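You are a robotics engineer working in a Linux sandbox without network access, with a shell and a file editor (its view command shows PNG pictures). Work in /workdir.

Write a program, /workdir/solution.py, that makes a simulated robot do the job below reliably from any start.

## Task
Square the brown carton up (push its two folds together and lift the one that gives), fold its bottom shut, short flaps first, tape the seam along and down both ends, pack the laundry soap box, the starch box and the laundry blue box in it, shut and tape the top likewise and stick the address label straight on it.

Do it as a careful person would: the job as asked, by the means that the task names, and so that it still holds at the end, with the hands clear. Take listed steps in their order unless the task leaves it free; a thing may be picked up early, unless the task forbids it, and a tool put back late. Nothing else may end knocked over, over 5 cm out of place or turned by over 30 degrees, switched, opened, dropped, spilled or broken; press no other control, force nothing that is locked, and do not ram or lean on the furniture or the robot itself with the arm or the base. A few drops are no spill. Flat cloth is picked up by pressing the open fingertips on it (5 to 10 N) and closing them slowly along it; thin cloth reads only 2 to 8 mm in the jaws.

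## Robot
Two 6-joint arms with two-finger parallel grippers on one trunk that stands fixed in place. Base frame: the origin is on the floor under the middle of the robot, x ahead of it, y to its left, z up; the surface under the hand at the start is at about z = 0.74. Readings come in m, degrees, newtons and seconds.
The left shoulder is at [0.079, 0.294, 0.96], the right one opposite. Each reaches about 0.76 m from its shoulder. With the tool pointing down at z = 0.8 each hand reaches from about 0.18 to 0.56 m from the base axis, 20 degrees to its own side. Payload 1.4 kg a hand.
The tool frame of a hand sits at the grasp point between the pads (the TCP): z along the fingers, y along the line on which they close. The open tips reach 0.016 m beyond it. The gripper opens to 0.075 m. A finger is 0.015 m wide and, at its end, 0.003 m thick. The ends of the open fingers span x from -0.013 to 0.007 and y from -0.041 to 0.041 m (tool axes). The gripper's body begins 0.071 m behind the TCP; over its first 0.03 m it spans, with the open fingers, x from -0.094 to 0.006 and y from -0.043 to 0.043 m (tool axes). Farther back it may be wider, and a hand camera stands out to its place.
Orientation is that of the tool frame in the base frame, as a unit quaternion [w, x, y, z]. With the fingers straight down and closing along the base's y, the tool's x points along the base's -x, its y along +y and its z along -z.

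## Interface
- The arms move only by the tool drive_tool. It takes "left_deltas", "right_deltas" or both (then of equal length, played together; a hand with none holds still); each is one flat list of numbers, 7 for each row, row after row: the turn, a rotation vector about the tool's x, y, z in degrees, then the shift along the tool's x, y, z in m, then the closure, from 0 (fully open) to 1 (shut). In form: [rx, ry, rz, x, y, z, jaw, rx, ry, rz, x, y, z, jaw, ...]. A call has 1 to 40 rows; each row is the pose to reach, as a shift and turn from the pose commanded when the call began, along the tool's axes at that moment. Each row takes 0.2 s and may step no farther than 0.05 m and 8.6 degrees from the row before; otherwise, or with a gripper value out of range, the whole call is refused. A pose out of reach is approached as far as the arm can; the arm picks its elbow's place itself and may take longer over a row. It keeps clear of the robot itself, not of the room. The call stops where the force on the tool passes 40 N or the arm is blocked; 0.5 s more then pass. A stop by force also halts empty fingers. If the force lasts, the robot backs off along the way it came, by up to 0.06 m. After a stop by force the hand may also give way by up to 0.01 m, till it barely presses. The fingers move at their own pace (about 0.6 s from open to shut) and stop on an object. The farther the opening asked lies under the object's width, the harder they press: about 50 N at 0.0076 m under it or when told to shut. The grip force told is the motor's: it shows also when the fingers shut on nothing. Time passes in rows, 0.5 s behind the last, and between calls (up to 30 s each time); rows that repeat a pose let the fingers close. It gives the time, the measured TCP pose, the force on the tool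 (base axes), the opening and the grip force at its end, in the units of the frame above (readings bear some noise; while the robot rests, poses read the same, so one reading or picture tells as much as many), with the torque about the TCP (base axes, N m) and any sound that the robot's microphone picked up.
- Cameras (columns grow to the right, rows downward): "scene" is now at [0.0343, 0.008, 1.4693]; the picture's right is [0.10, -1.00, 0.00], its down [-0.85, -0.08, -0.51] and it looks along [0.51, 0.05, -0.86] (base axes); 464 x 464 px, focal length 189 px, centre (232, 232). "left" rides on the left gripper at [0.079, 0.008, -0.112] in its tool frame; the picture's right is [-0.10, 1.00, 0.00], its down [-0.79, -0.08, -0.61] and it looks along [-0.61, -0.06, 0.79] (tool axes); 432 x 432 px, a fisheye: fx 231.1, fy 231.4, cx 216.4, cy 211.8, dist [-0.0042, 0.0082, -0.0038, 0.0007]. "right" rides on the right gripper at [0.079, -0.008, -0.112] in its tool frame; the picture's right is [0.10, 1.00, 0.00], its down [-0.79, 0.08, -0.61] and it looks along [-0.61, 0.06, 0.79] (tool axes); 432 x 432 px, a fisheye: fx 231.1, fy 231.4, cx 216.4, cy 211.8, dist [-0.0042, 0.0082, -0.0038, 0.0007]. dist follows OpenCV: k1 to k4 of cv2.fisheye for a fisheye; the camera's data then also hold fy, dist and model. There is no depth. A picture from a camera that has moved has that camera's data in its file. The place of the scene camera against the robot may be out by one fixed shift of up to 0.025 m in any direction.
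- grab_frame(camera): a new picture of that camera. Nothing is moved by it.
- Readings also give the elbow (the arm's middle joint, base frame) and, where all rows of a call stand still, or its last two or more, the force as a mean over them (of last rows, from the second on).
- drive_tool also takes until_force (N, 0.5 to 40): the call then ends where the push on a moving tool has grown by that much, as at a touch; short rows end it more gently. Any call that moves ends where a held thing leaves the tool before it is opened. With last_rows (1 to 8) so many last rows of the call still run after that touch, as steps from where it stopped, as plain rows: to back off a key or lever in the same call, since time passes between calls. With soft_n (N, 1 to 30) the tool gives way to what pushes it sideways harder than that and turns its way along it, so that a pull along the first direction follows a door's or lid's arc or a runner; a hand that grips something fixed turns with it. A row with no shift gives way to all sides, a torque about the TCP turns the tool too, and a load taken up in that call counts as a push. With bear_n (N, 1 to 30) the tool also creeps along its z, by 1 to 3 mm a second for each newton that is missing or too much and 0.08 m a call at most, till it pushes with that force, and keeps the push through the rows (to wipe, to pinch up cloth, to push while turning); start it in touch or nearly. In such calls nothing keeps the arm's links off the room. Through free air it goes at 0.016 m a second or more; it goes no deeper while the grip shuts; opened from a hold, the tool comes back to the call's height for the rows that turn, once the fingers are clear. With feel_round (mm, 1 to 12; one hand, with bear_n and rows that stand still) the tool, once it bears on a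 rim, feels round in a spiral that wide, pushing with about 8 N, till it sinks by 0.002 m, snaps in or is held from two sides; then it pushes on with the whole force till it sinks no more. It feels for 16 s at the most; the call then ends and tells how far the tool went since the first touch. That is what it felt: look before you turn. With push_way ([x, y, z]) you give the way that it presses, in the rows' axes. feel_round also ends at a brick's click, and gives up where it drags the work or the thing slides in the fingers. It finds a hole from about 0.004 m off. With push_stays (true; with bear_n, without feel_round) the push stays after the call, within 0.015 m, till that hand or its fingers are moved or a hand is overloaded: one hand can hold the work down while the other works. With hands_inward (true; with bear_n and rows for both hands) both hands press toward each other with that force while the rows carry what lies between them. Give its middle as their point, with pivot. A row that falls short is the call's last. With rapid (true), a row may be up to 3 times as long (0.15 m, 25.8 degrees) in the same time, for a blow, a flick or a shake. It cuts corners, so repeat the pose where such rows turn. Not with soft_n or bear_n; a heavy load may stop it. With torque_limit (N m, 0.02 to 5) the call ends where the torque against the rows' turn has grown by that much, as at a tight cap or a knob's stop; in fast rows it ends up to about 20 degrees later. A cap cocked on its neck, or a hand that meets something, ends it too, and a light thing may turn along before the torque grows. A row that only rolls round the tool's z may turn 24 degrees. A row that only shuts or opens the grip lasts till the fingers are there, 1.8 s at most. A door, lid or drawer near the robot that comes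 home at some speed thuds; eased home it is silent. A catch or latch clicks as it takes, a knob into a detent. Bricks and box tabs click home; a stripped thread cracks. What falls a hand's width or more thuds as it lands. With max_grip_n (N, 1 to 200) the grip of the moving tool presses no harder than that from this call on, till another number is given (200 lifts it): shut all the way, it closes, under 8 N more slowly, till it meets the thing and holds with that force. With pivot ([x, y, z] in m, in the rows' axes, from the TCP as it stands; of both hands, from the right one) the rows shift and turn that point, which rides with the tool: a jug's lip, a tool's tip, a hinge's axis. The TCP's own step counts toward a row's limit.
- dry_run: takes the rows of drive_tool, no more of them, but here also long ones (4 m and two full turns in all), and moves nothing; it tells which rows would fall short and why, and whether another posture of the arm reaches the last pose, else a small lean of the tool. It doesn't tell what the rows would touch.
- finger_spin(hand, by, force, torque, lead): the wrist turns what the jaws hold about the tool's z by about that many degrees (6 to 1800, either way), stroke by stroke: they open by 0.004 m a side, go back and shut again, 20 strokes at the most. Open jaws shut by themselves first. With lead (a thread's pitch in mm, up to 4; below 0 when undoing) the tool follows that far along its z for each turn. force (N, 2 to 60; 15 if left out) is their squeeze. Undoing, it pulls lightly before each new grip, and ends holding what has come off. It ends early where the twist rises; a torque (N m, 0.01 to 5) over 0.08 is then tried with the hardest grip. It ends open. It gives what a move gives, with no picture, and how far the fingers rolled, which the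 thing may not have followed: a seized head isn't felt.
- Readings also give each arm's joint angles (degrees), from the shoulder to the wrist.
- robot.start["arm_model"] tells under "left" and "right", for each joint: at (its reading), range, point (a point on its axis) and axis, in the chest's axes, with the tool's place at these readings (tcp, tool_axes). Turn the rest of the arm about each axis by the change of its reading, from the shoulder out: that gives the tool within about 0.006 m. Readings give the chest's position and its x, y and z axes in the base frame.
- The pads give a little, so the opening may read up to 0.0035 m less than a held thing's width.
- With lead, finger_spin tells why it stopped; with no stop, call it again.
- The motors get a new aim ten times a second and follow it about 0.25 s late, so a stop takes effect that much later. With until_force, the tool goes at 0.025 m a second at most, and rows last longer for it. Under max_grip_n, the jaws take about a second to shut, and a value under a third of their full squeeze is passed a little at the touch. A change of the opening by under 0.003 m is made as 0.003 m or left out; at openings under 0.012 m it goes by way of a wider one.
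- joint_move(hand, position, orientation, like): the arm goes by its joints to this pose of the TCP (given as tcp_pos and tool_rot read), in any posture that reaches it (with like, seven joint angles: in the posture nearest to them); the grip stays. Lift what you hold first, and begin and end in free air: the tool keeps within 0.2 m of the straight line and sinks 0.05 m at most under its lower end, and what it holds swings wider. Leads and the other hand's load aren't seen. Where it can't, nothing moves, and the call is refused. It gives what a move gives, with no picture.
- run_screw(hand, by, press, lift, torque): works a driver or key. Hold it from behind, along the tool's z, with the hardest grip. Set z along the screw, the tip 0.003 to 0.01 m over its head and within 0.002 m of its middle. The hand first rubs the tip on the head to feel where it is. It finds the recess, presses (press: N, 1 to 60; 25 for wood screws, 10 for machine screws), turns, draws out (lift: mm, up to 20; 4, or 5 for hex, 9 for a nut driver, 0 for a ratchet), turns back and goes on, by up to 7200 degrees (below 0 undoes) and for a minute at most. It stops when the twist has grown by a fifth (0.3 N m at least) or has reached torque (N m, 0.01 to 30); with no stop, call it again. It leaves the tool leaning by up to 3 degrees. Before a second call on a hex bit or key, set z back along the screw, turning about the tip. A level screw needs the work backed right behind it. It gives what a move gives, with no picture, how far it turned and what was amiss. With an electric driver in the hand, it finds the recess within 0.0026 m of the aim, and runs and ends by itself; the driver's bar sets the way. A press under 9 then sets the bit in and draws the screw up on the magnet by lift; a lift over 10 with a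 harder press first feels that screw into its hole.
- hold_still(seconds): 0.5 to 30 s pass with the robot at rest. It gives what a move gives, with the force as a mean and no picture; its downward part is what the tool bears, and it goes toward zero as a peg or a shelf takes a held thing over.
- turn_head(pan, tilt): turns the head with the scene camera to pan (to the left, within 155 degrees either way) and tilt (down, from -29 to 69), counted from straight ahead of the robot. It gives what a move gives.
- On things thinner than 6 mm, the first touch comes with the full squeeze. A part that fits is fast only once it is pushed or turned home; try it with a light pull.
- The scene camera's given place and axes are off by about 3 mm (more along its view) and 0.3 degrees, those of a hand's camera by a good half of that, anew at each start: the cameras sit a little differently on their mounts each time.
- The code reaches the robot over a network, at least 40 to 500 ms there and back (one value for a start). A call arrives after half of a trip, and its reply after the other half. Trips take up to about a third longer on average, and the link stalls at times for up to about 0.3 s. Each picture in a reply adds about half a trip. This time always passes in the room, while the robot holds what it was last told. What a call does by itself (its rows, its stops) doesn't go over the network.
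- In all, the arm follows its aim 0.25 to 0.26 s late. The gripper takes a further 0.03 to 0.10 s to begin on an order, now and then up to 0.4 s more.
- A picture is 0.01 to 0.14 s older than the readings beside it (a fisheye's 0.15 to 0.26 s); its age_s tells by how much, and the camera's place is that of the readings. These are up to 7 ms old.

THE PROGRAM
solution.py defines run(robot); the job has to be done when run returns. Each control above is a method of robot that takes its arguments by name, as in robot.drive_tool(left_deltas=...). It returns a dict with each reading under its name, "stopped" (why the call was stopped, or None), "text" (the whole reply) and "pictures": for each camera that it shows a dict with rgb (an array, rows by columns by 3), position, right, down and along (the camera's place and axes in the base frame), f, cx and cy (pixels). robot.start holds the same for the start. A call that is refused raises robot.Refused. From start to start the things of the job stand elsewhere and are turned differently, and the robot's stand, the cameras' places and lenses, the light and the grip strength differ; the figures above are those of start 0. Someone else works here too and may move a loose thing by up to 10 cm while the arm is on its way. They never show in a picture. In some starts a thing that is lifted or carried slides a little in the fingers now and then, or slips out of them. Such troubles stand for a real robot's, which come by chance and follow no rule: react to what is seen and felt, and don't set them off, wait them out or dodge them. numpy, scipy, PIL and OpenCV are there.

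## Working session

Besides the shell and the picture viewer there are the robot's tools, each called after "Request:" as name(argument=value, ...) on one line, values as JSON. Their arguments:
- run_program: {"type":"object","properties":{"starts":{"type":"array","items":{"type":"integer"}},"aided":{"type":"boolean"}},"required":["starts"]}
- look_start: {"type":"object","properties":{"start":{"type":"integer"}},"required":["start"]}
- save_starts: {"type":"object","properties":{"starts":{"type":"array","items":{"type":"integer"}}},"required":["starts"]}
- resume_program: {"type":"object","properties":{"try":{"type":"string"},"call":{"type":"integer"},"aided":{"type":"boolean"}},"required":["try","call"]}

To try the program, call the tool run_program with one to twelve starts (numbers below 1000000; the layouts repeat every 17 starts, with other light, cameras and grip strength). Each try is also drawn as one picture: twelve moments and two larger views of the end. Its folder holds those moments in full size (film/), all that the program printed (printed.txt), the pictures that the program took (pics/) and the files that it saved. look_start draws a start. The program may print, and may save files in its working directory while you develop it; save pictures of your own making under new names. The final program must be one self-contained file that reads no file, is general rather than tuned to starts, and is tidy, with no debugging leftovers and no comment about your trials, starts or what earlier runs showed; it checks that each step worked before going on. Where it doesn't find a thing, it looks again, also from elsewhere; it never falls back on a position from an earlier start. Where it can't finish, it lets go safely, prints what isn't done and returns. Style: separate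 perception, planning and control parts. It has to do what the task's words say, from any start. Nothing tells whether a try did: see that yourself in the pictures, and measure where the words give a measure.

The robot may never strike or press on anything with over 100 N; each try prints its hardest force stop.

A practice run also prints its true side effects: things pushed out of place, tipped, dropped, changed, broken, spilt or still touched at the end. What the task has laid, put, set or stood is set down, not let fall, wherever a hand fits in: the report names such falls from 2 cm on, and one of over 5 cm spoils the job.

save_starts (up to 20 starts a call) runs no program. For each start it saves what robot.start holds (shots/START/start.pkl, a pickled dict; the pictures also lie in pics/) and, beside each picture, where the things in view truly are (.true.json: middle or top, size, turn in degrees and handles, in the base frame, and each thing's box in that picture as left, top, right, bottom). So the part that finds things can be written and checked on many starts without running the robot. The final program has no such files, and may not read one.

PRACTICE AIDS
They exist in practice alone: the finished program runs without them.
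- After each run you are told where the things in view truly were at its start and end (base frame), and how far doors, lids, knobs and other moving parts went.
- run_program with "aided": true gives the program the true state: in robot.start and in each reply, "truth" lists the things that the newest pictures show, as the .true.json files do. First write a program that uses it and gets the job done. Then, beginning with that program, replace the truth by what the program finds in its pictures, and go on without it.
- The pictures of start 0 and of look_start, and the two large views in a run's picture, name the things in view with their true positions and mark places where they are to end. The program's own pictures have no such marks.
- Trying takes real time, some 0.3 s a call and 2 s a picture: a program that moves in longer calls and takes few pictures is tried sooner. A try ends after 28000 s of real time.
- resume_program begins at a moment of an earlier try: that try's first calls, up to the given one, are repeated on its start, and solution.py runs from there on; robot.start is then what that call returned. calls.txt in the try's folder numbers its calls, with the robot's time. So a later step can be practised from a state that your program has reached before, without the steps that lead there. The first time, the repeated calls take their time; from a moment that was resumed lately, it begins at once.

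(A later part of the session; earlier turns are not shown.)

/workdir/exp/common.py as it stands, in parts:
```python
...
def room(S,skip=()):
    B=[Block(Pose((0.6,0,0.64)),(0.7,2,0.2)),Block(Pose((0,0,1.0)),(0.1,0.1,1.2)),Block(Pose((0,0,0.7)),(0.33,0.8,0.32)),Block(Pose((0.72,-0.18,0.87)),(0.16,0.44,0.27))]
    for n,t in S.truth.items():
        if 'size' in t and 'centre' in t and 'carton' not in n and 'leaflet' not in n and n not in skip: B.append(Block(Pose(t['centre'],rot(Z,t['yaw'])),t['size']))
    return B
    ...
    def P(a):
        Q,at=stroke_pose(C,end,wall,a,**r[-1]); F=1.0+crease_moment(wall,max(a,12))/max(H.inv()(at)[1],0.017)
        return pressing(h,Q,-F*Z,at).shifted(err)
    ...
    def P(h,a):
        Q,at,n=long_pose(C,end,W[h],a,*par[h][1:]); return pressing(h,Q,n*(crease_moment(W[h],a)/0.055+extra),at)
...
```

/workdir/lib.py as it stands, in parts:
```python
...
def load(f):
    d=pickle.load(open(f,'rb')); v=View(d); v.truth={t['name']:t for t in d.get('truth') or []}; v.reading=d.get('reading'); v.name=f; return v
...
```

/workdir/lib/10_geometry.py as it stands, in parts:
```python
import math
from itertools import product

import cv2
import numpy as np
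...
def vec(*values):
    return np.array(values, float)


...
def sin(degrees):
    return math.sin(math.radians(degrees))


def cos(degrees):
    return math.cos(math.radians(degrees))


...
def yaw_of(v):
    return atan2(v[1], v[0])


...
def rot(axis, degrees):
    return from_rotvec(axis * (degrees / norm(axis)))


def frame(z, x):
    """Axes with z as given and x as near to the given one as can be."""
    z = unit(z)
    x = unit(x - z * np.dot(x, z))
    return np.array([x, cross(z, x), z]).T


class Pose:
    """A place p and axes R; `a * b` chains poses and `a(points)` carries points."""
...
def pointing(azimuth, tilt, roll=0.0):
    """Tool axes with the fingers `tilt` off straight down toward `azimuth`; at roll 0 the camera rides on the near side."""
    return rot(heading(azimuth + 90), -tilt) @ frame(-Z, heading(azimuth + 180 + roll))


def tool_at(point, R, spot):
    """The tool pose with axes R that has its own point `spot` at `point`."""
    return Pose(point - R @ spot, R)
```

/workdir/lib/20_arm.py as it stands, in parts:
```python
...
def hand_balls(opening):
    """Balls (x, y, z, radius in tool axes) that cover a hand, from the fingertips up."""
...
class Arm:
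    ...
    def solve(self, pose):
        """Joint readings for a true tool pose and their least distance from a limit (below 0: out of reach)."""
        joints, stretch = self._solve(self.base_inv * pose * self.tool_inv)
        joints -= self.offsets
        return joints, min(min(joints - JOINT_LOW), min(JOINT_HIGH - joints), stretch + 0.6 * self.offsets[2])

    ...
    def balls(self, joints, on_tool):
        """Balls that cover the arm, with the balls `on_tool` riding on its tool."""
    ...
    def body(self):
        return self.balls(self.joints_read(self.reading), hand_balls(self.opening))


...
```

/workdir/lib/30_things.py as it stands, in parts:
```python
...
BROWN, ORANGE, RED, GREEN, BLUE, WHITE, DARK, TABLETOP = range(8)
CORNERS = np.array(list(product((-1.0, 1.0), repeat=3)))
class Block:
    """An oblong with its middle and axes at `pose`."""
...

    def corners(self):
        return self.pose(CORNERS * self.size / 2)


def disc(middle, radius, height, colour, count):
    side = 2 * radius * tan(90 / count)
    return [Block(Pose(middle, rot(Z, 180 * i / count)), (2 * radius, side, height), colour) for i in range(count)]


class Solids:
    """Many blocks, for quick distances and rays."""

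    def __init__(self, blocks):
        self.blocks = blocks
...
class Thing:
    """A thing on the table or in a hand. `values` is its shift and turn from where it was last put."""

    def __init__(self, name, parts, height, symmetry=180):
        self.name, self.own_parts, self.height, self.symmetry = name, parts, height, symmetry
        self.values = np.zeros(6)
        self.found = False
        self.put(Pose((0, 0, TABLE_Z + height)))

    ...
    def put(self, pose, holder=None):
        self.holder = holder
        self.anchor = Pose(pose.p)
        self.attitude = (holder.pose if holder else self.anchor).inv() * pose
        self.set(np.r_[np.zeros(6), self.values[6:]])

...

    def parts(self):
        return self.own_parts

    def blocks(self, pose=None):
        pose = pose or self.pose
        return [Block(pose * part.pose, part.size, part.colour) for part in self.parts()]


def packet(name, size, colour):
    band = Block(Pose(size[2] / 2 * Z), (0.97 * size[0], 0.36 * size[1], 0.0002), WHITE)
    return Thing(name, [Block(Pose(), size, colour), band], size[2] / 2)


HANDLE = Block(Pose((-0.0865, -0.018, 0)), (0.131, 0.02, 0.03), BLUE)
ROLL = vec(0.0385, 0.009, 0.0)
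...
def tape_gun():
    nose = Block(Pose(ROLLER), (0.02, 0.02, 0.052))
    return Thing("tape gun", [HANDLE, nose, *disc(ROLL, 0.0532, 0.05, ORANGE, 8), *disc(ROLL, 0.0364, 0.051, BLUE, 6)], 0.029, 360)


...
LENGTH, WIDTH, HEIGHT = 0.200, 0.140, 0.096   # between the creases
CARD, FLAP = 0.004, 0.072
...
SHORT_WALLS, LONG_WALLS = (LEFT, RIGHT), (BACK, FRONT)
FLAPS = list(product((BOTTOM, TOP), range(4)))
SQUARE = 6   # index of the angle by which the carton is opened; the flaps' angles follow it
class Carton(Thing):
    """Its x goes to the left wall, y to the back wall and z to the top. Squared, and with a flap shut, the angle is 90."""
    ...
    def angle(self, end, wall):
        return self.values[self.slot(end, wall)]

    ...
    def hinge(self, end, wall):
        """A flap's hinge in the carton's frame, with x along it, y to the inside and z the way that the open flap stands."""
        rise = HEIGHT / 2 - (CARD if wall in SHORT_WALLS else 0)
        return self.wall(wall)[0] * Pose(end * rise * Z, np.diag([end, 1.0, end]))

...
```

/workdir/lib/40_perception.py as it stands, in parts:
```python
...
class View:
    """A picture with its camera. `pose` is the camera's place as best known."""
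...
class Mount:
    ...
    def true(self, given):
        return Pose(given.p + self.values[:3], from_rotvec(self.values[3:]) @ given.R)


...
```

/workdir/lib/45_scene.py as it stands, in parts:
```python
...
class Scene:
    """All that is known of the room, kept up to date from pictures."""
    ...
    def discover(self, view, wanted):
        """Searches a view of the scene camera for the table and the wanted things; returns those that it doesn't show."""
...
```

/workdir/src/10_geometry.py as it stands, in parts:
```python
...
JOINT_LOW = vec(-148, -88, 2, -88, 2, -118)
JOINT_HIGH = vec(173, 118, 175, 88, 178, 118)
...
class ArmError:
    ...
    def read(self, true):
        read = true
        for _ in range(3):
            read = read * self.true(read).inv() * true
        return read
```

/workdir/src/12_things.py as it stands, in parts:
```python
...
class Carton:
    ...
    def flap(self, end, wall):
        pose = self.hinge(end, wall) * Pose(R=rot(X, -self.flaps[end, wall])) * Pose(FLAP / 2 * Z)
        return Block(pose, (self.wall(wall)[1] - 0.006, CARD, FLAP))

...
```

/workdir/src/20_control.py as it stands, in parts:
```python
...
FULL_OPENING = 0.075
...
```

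View /workdir/start0/pics/000_scene.png

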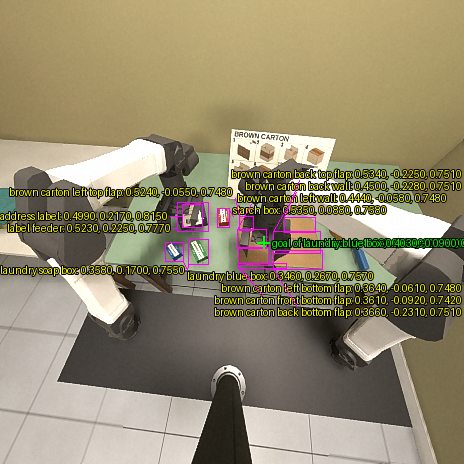

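```bash
cd /workdir && python3 - <<'E'
from dev import *
def things(s):
    T={}
    for f in glob.glob(f'shots/{s}/pics/*.true.json'):
        for t in json.load(open(f))['things']: T[t['name']]=t
    return T
for s in range(17):
    T=things(s)
    print(s,' | '.join(f"{n.split()[-2][:4]}{n.split()[-1][0]} {t['centre'][0]:.2f},{t['centre'][1]:.2f},{t['yaw']:.0f}" for n,t in sorted(T.items()) if 'size' in t and 'centre' in t))
print(json.dumps(things(0))[:2500])
E
ls runs | tr '\n' ' '; ls shots/0 shots/0/pics
```

```text
0 addrl 0.50,0.22,-71 | browc 0.45,-0.09,-88 | labef 0.52,0.23,-71 | blueb 0.35,0.27,44 | soapb 0.36,0.17,-145 | starb 0.54,0.09,-168
1 addrl 0.57,0.13,-57 | tapeg 0.49,-0.45,5 | labef 0.59,0.14,-57 | blueb 0.43,0.17,-160 | soapb 0.37,0.26,-2 | starb 0.35,-0.03,8
2 addrl 0.55,-0.10,-78 | browc 0.45,-0.29,-93 | labef 0.57,-0.09,-78 | blueb 0.67,0.05,52 | soapb 0.45,0.15,131 | starb 0.40,-0.06,-54
3 addrl 0.58,0.12,-66 | tapeg 0.44,-0.50,5 | browc 0.38,-0.17,-62 | labef 0.60,0.13,-66 | blueb 0.30,0.14,-147 | soapb 0.41,0.11,-2 | starb 0.37,0.26,86
4 addrl 0.59,0.15,-97 | browc 0.47,-0.19,-85 | blueb 0.48,-0.03,16 | soapb 0.39,0.26,-7 | starb 0.48,0.06,106
5 addrl 0.60,0.08,-90 | browc 0.43,-0.10,-56 | labef 0.62,0.08,-90 | blueb 0.41,0.13,-81 | soapb 0.34,0.11,-89 | starb 0.49,0.15,89
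6 addrl 0.57,0.07,-90 | tapeg 0.44,-0.55,5 | labef 0.59,0.07,-90 | blueb 0.33,0.20,34 | soapb 0.31,-0.01,-36 | starb 0.46,0.06,-74
7 addrl 0.56,0.08,-119 | tapeg 0.44,-0.50,5 | browc 0.40,-0.12,-75 | labef 0.58,0.07,-119 | blueb 0.38,0.21,-156 | soapb 0.34,0.07,33 | starb 0.45,0.08,113
8 addrl 0.60,0.07,-120 | tapeg 0.49,-0.50,5 | browc 0.44,-0.17,-70 | labef 0.62,0.06,-120 | blueb 0.47,0.20,-88 | soapb 0.41,0.01,-26 | starb 0.35,0.12,15
002_start12 003_start12 004_start12 005_start0 006_start0 006_start12 006_start9 007_start0 008_start0 009_start0 010_start0 011_start0 012_start0 013_start0 014_start0 015_start0 016_start0 017_start0 018_start0 019_start0 020_start0 021_start0 022_start0 023_start0 024_start0 025_start0 026_start0 027_start0 028_start0 029_start0 030_start0 031_start0 032_start0 033_start0 034_start0 035_start0 036_start0 037_start0 038_start0 039_start0 040_start0 041_start0 042_start0 043_start0 044_start0 045_start0 046_start0 047_start0 048_start0 049_start0 050_start0 051_start0 052_start0 053_start0 054_start0 055_start0 056_start0 057_start0 058_start0 059_start0 060_start0 060_start1 060_start10 060_start11 060_start2 060_start3 060_start4 060_start5 060_start6 060_start7 060_start8 060_start9 shots/0:
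pics
start.pkl

shots/0/pics:
000_left.json
000_left.png
000_left.true.json
000_right.json
000_right.png
000_right.true.json
000_scene.json
000_scene.png
000_scene.true.jsonTraceback (most recent call last):
  File "<stdin>", line 9, in <module>
  File "<stdin>", line 9, in <genexpr>
IndexError: list index out of range
```

```bash
cd /workdir && cat > layouts.py <<'E'
import glob,json,pickle
def things(s):
    T={}
    for f in glob.glob(f'/workdir/shots/{s}/pics/*.true.json'):
        for t in json.load(open(f))['things']: T[t['name']]=t
    for f in glob.glob(f'/workdir/runs/060_start{s}/k/*.pkl'):
        for t in pickle.load(open(f,'rb'))['truth'] or []: T[t['name']]=t
    return T
if __name__=='__main__':
  for s in range(17):
    T=things(s)
    print(s,' | '.join(f"{n[-9:]} {t['centre'][0]:.2f},{t['centre'][1]:.2f},{t['yaw']:.0f}" for n,t in sorted(T.items()) if 'size' in t and 'centre' in t and 'address' not in n))
  print(json.dumps([t for n,t in things(0).items() if 'flap' not in n and 'wall' not in n])[:2500])
E
python3 layouts.py
```

```text
0  tape gun 0.49,-0.45,5 | wn carton 0.45,-0.09,-88 | el feeder 0.52,0.23,-71 |  blue box 0.35,0.27,44 |  soap box 0.36,0.17,-145 | leaflet 0.74,-0.13,-93 | tarch box 0.54,0.09,-168
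1  tape gun 0.49,-0.45,5 | el feeder 0.59,0.14,-57 |  blue box 0.43,0.17,-160 |  soap box 0.37,0.26,-2 | tarch box 0.35,-0.03,8
2  tape gun 0.54,-0.65,5 | wn carton 0.45,-0.29,-93 | el feeder 0.57,-0.09,-78 |  blue box 0.67,0.05,52 |  soap box 0.45,0.15,131 | leaflet 0.84,-0.26,-82 | tarch box 0.40,-0.06,-54
3  tape gun 0.44,-0.50,5 | wn carton 0.38,-0.17,-62 | el feeder 0.60,0.13,-66 |  blue box 0.30,0.14,-147 |  soap box 0.41,0.11,-2 | leaflet 0.78,-0.20,-92 | tarch box 0.37,0.26,86
4  tape gun 0.49,-0.50,5 | wn carton 0.47,-0.19,-85 | el feeder 0.61,0.15,-97 |  blue box 0.48,-0.03,16 |  soap box 0.39,0.26,-7 | leaflet 0.79,-0.27,-89 | tarch box 0.48,0.06,106
5  tape gun 0.49,-0.50,5 | wn carton 0.43,-0.10,-56 | el feeder 0.62,0.08,-90 |  blue box 0.41,0.13,-81 |  soap box 0.34,0.11,-89 | leaflet 0.84,-0.17,-102 | tarch box 0.49,0.15,89
6  tape gun 0.44,-0.55,5 | el feeder 0.59,0.07,-90 |  blue box 0.33,0.20,34 |  soap box 0.31,-0.01,-36 | tarch box 0.46,0.06,-74
7  tape gun 0.44,-0.50,5 | wn carton 0.40,-0.12,-75 | el feeder 0.58,0.07,-119 |  blue box 0.38,0.21,-156 |  soap box 0.34,0.07,33 | leaflet 0.77,-0.28,-94 | tarch box 0.45,0.08,113
8  tape gun 0.49,-0.50,5 | wn carton 0.44,-0.17,-70 | el feeder 0.62,0.06,-120 |  blue box 0.47,0.20,-88 |  soap box 0.41,0.01,-26 | leaflet 0.79,-0.28,-82 | tarch box 0.35,0.12,15
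9  tape gun 0.39,-0.40,5 | wn carton 0.39,-0.05,-104 | el feeder 0.55,0.22,-98 |  blue box 0.47,0.11,-4 |  soap box 0.35,0.20,-71 | leaflet 0.68,-0.12,-95 | tarch box 0.32,0.38,-30
10  tape gun 0.39,-0.40,5 | wn carton 0.33,0.02,-66 | el feeder 0.50,0.24,-53 |  blue box 0.28,0.36,-176 |  soap box 0.25,0.21,-147 | leaflet 0.72,-0.09,-89 | tarch box 0.36,0.22,-14
11  tape gun 0.54,-0.50,5 | el feeder 0.66,0.17,-95 |  blue box 0.36,0.20,-122 |  soap box 0.47,0.23,20 | tarch box 0.39,0.10,167
12  tape gun 0.49,-0.55,5 | wn carton 0.47,-0.18,-90 | el feeder 0.61,0.06,-90 |  blue box 0.47,0.21,-158 |  soap box 0.33,0.03,-90 | tarch box 0.35,0.20,81
13 wn carton 0.49,-0.14,-77 |  blue box 0.50,0.29,-77 |  soap box 0.45,0.07,2 | tarch box 0.37,0.19,167
14  tape gun 0.44,-0.50,5 | wn carton 0.34,-0.16,-75 | el feeder 0.53,0.07,-85 |  blue box 0.32,0.25,-122 |  soap box 0.47,0.25,-4 | tarch box 0.33,0.06,55
15 el feeder 0.61,0.08,-99 |  blue box 0.41,0.12,-14 |  soap box 0.43,-0.08,23 | tarch box 0.53,0.23,71
16 wn carton 0.50,-0.20,-83 |  blue box 0.68,0.07,169 |  soap box 0.44,0.05,3 | tarch box 0.58,-0.02,142
[{"name": "brown carton", "centre": [0.445, -0.088, 0.742], "size": [0.2, 0.096, 0.004], "yaw": -88.0, "tilt": 0, "foot_top_z": [0.74, 0.743]}, {"name": "laundry soap box", "centre": [0.358, 0.17, 0.755], "size": [0.085, 0.048, 0.03], "yaw": -145.0, "tilt": 0, "foot_top_z": [0.74, 0.77]}, {"name": "brown carton inside", "top": [0.403, -0.09, 0.813], "size": [0.188, 0.128], "yaw": -88.0}, {"name": "starch box", "centre": [0.535, 0.088, 0.758], "size": [0.075, 0.046, 0.036], "yaw": -168.0, "tilt": 0, "foot_top_z": [0.74, 0.776]}, {"name": "laundry blue box", "centre": [0.346, 0.267, 0.757], "size": [0.06, 0.042, 0.034], "yaw": 44.0, "tilt": 0, "foot_top_z": [0.74, 0.774]}, {"name":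 "address label", "centre": [0.499, 0.217, 0.815], "size": [0.076, 0.114, 0.0], "yaw": -71.0, "tilt": 0, "foot_top_z": [0.814, 0.816]}, {"name": "label feeder", "centre": [0.523, 0.225, 0.777], "size": [0.12, 0.118, 0.075], "yaw": -71.0, "tilt": 0, "foot_top_z": [0.74, 0.815]}, {"name": "blue tape gun", "centre": [0.489, -0.453, 0.769], "size": [0.307, 0.125, 0.058], "yaw": 5.0, "tilt": 0, "foot_top_z": [0.74, 0.798], "handles": [[0.397, -0.478, 0.769]]}, {"name": "leaflet", "centre": [0.745, -0.131, 0.873], "size": [0.42, 0.193, 0.265], "yaw": -93.0, "tilt": 0, "foot_top_z": [0.74, 1.005]}]
```

```bash
cd /workdir && python3 - <<'E'
import re
p='lib/30_things.py'; s=open(p).read()
s=s.replace('''    def corners(self):
        return self.pose(CORNERS * self.size / 2)
''','''    def corners(self):
        return self.pose(CORNERS * self.size / 2)

    def moved(self, pose):
        return Block(pose * self.pose, self.size, self.colour)


def cover(blocks):
    """Small balls all over the blocks."""
    grids = [block.pose(np.array(list(product(*(np.linspace(-side / 2, side / 2, 2 + int(side / 0.06)) if side > 0.005 else (0.0,)
                                                 for side in block.size))))) for block in blocks]
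    return np.pad(np.vstack(grids), ((0, 0), (0, 1)), constant_values=0.002)
''')
s=s.replace('''    def __init__(self, name, parts, height, symmetry=180):
        self.name, self.own_parts, self.height, self.symmetry = name, parts, height, symmetry
''','''    def __init__(self, name, parts, height, symmetry=180, hull=None):
        self.name, self.own_parts, self.height, self.symmetry, self.own_hull = name, parts, height, symmetry, hull
''')
s=s.replace('''    def blocks(self, pose=None):
        pose = pose or self.pose
        return [Block(pose * part.pose, part.size, part.colour) for part in self.parts()]
''','''    def blocks(self, pose=None):
        """The blocks whose edges show in pictures."""
        pose = pose or self.pose
        return [part.moved(pose) for part in self.parts()]

    def hull(self, pose=None):
        """The blocks that hold all of it."""
        pose = pose or self.pose
        return [part.moved(pose) for part in self.own_hull or self.parts()]
''')
s=s.replace('''    return Thing(name, [Block(Pose(), size, colour), band], size[2] / 2)''','''    body = Block(Pose(), size, colour)
    return Thing(name, [body, band], size[2] / 2, hull=[body])''')
s=s.replace('''    return Thing("tape gun", [HANDLE, nose, *disc(ROLL, 0.0532, 0.05, ORANGE, 8), *disc(ROLL, 0.0364, 0.051, BLUE, 6)], 0.029, 360)''',
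'''    parts = [HANDLE, nose, *disc(ROLL, 0.0532, 0.05, ORANGE, 8), *disc(ROLL, 0.0364, 0.051, BLUE, 6)]
    hull = [HANDLE, Block(Pose((0.07, -0.035, 0)), (0.166, 0.054, 0.058)), *disc(ROLL, 0.054, 0.058, ORANGE, 4)]
    return Thing("tape gun", parts, 0.029, 360, hull)''')
s=s.replace('''    def parts(self):
        walls = [self.wall(wall) for wall in range(4)]
        parts = [Block(pose, (length, CARD, HEIGHT - 2 * CARD * (wall in SHORT_WALLS)), BROWN) for wall, (pose, length) in enumerate(walls)]
        for end, wall in FLAPS:
            middle = self.hinge(end, wall) * Pose(R=rot(X, -self.angle(end, wall))) * Pose(FLAP / 2 * Z)
            parts.append(Block(middle, (walls[wall][1] - 0.006, CARD, FLAP), BROWN))
        return parts
''','''    def flap(self, end, wall, angle):
        """The hinge's frame turned along with the flap."""
        return self.hinge(end, wall) * Pose(R=rot(X, -angle))

    def parts(self):
        """The four walls, then the flaps in the order of FLAPS."""
        walls = [self.wall(wall) for wall in range(4)]
        parts = [Block(pose, (length, CARD, HEIGHT - 2 * CARD * (wall in SHORT_WALLS)), BROWN) for wall, (pose, length) in enumerate(walls)]
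        for end, wall in FLAPS:
            middle = self.flap(end, wall, self.angle(end, wall)) * Pose(FLAP / 2 * Z)
            parts.append(Block(middle, (walls[wall][1] - 0.006, CARD, FLAP), BROWN))
        return parts

    def blocks_but(self, end, *walls):
        """All blocks but those of some flaps."""
        left_out = [4 + FLAPS.index((end, wall)) for wall in walls]
        return [block for index, block in enumerate(self.blocks()) if index not in left_out]
''')
open(p,'w').write(s)
p='lib/10_geometry.py'; s=open(p).read()
s=s.replace("import math\nfrom itertools import product\n","import math\nfrom collections import namedtuple\nfrom itertools import product\n")
open(p,'w').write(s)
E
cat > lib/50_planning.py <<'E'


# ============================================================================
# Planning: free ways, and the choice among ways to do a thing
# ============================================================================

class Failed(Exception):
    pass


TRUNK = [Block(Pose((0, 0, 0.7)), (0.33, 0.8, 0.32)), Block(Pose((0, 0, 1.0)), (0.1, 0.1, 1.2))]
TIPS = 8   # so many of a hand's balls belong to its fingertips
SHUT_HAND, OPEN_HAND = hand_balls(0), hand_balls(FULL_OPENING)


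class Room:
    """Blocks and balls to keep clear of."""

    def __init__(self, blocks, balls=None):
        self.solids, self.balls = Solids(blocks), balls

    @classmethod
    def of(cls, scene, arm, without=(), balls=None):
        """All that stands in an arm's way, the other arm included unless `balls` stand for it."""
        things = [thing for thing in scene.things() if thing not in without and (arm is None or thing.holder is not arm)]
        blocks = TRUNK + [block for thing in things for block in thing.hull()] + [scene.table] * (scene.table not in without)
        others = [other.body() for other in scene.arms if arm not in (other, None) and other not in without]
        return cls(blocks, others[0] if others and balls is None else balls)

    def gap(self, balls):
        gap = self.solids.gap(balls)
        if self.balls is None:
            return gap
        return min(gap, float((cdist(balls[:, :3], self.balls[:, :3]) - balls[:, 3:] - self.balls[:, 3]).min()))


def joint_line(a, b, step=4.0):
    return np.linspace(a, b, 2 + int(np.abs(b - a).max() / step))


def find_way(start, goal, gap_at, wanted=0.03):
    """Postures from start to goal between which the arm keeps `wanted` clear, or as clear as at the ends; or None."""
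    ends = [(start, gap_at(start)), (goal, gap_at(goal))]

    def clear(a, b):
        line = joint_line(a, b, 3.0)
        return all(gap_at(joints) >= min([wanted] + [gap - 0.003 + 0.001 * np.abs(joints - end).max() for end, gap in ends])
                   for joints in line[np.argsort(np.abs(np.linspace(-1, 1, len(line))))])

    if clear(start, goal):
        return [start, goal]
    random = np.random.default_rng(0)
    trees = [[[start]], [[goal]]]
    for attempt in range(600):
        own, other = trees[attempt % 2], trees[1 - attempt % 2]
        branch = own[random.integers(len(own))]
        toward = (other[0][0] - branch[-1]) * random.uniform(0, 0.6) * random.integers(2)
        via = branch[-1] + toward + random.normal(vec(0, -10, -8, 0, 0, 0), min(8 + attempt / 6, 30)) * random.uniform(0.3, 1)
        via = np.clip(via, JOINT_LOW + 5, JOINT_HIGH - 5)
        if not clear(branch[-1], via):
            continue
        own.append(branch + [via])
        for rest in (other[0], min(other, key=lambda way: np.abs(way[-1] - via).max())):
            if clear(via, rest[-1]):
                way = own[-1] + rest[::-1]
                return way[::-1] if attempt % 2 else way
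    return None


Choice = namedtuple("Choice", "cost arm plan values")
NO_CHOICE = Choice(45.0, None, None, None)


def lack(have, wanted):
    return (1 - min(have, wanted) / wanted) ** 2


def ranked(cost, *values):
    """Values with a cost that grows by `cost` for each step away from the first."""
    return [(cost * abs((value - values[0]) / (values[1] - values[0])), value) for value in values]


def around(middle, step, count, cost):
    return ranked(cost, middle, *(middle + side * step * i for i in range(1, count + 1) for side in (1, -1)))


def choose(arm, build, room, near=None, hand=SHUT_HAND, best=NO_CHOICE, **ranges):
    """The best plan that `build` makes from the ranked values, judged by the reach and the clearance of its key poses.

    `build` returns a plan and its key poses. `near` is what the fingertips may touch and the rest may come close to.
    """
    options = [(sum(cost for cost, _ in option), [value for _, value in option]) for option in product(*ranges.values())]
    for cost, values in sorted(options, key=lambda option: option[0]):
        if cost >= best.cost:
            break
        values = dict(zip(ranges, values))
        plan, poses = build(**values)
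        postures, margin = [], 99.0
        for pose in poses:
            joints, own_margin = arm.solve(pose)
            postures.append(joints)
            margin = min(margin, own_margin)
            if margin < 0:
                break
        cost += 14 * lack(margin, 15)
        if margin < 0 or cost >= best.cost:
            continue
        bodies = [arm.balls(joints, hand) for joints in postures]
        cost += 25 * lack(room.gap(np.vstack(bodies)), 0.025)
        if near and cost < best.cost:
            cost += 15 * lack(near.gap(np.vstack([body[TIPS:] for body in bodies])), 0.012)
        if cost < best.cost:
            best = Choice(cost, arm, plan, values)
    return best


def need(choice, what):
    if choice.plan is None:
        raise Failed(f"no hand can {what}")
    return choice


def body_at(arm, poses, hand=SHUT_HAND):
    return np.vstack([arm.balls(arm.solve(pose)[0], hand) for pose in poses])
E
cat > lib/52_moves.py <<'E'


# ============================================================================
# Planning: the moves of the job. A plan gives poses from what is known when it is called.
# ============================================================================

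TIP = vec(0, 0, 0.016)


def tip_on(point, R):
    """The pose with axes R whose shut fingertips stand on the level of `point`."""
    return tool_at(point + (0.007 * abs(R[2, 0]) + 0.003 * abs(R[2, 1])) * Z, R, TIP)


def plan_squaring(scene, last):
    """A finger at each fold of the flat carton. The plans give the pose and the fold's place for an angle of the carton."""
    carton = scene.carton

    def finger(arm, along, slide, fore, lean, turn, high_lean):
        def at(angle, out=0.0, up=0.0):
            slid = carton.pose * Pose(-slide * (1 - cos(min(angle, 90))) * X)
            fold = vec(LENGTH / 2, -CARD, along) if arm.side > 0 else vec(-LENGTH / 2 - WIDTH * cos(angle), WIDTH * sin(angle), along)
            point = slid(fold + vec(arm.side * (out + 0.003), up - WIDTH / 2, 0))
            outward = np.interp(angle, (12, 75), (lean, high_lean))
            return tip_on(point, slid.R @ rot(Y, turn) @ rot(Z, -arm.side * outward) @ rot(X, -fore) @ frame(-Y, -Z)), point

        return at, (at(*key)[0] for key in ((0, 0.012), (0, 0.012, 0.04), (45,), (90,), (90, 0.03, 0.03) if arm.side > 0 else (last,)))

    def overhang(slide):
        shape = Carton()
        shape.values[SQUARE] = last
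        return others.gap(cover(shape.blocks(carton.pose * Pose(-slide * X))))

    others, table = Room.of(scene, None, (carton, scene.table)), Room([scene.table])
    best = (2 * NO_CHOICE.cost, NO_CHOICE, NO_CHOICE)
    for (cost_a, along), (cost_b, slide) in product(around(0, 0.03, 1, 1.5), ranked(0.5, 0.07, 0.1, 0.04, 0.13, 0.0)):
        cost = cost_a + cost_b + 25 * lack(overhang(slide), 0.02)
        choices = []
        for arm in scene.arms:
            if cost < best[0]:
                choices.append(choose(arm, lambda arm=arm, along=along, slide=slide, **values: finger(arm, along, slide, **values), others, table,
                                      fore=ranked(1.0, 15, 0, 30, 45), lean=ranked(1.0, 35, 25, 45, 15, 55, 5), turn=around(0, 25, 1, 2.0),
                                      high_lean=ranked(1.0, 35, 45, 55, 65) if arm.side > 0 else ranked(1.0, 35, 25, 45)))
                cost += choices[-1].cost + NO_CHOICE.cost * (choices[-1].plan is None)
        if cost < best[0]:
            best = (cost, *choices, slide)
    return need(best[1], "reach the left fold"), need(best[2], "reach the right fold"), best[3]
E
cat > off1.py <<'E'
from dev import *
import layouts
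def scene_of(s):
    fs=sorted(glob.glob(f'/workdir/runs/060_start{s}/k/*.pkl')); P=[pickle.load(open(f,'rb')) for f in fs]
    S=Scene(dict(P[1]['reading'],pictures={'left':P[1],'right':P[2]})); S.read(P[0]['reading'])
    S.discover(View(P[0]),list(S.marks)); T=layouts.things(s)
    if not S.gun.found: t=T['blue tape gun']; S.put(S.gun,Pose(t['centre'],rot(Z,t['yaw'])),0.002)
    for a in S.arms: a.reading=Pose((0.12,0.52*a.side,1.0),pointing(60*a.side,0))
    return S
if __name__=='__main__':
  for s in range(12):
    S=scene_of(s); t=time.time(); tb=S.table; near=tb.corners()[:,0].min()
    try:
        l,r,slide=plan_squaring(S,148); print(s,f'edge {near:.2f} c',S.carton.pose.p[:2].round(2),round(yaw_of(S.carton.pose.z)),slide,'L',round(l.cost,1),list(l.values.values()),'R',round(r.cost,1),list(r.values.values()),round(time.time()-t,1))
    except Failed as e: print(s,e)
E
python3 off1.py
```

```text
0 edge 0.27 c [ 0.44 -0.08] 2 0.07 L 0.0 [15, 35, 0, 35] R 1.4 [30, 35, 0, 35] 0.4
1 edge 0.29 c [ 0.55 -0.12] -32 0.07 L 6.1 [45, 15, 25, 35] R 1.0 [30, 35, 0, 35] 0.7
2 edge 0.33 c [ 0.46 -0.29] -3 0.1 L 3.1 [45, 25, 0, 35] R 1.0 [30, 35, 0, 35] 0.5
3 edge 0.24 c [ 0.4  -0.17] 29 0.07 L 0.0 [15, 35, 0, 35] R 4.2 [15, 15, -25, 35] 1.6
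4 edge 0.27 c [ 0.47 -0.18] 6 0.07 L 3.8 [45, 35, 0, 35] R 12.3 [45, 5, -25, 35] 5.6
5 edge 0.27 c [ 0.42 -0.11] 34 0.07 L 0.7 [15, 35, 0, 35] R 3.0 [30, 15, 0, 35] 0.2
6 edge 0.24 c [ 0.53 -0.15] -34 0.1 L 7.1 [45, 5, 25, 35] R 0.0 [15, 35, 0, 35] 0.7
7 edge 0.24 c [ 0.41 -0.13] 15 0.07 L 1.3 [15, 25, 0, 35] R 2.5 [15, 15, 0, 35] 0.4
8 edge 0.28 c [ 0.45 -0.18] 20 0.07 L 7.9 [45, 5, 0, 35] R 9.5 [30, 5, -25, 35] 2.9
9 edge 0.17 c [ 0.38 -0.04] -13 0.07 L 2.0 [30, 25, 0, 35] R 5.1 [0, 15, 25, 35] 3.0
10 edge 0.16 c [0.32 0.01] 25 0.13 L 4.0 [0, 5, 0, 35] R 0.0 [15, 35, 0, 35] 0.8
11 edge 0.33 c [ 0.54 -0.09] -39 0.07 L 3.0 [30, 35, 25, 35] R 0.0 [15, 35, 0, 35] 0.2
```

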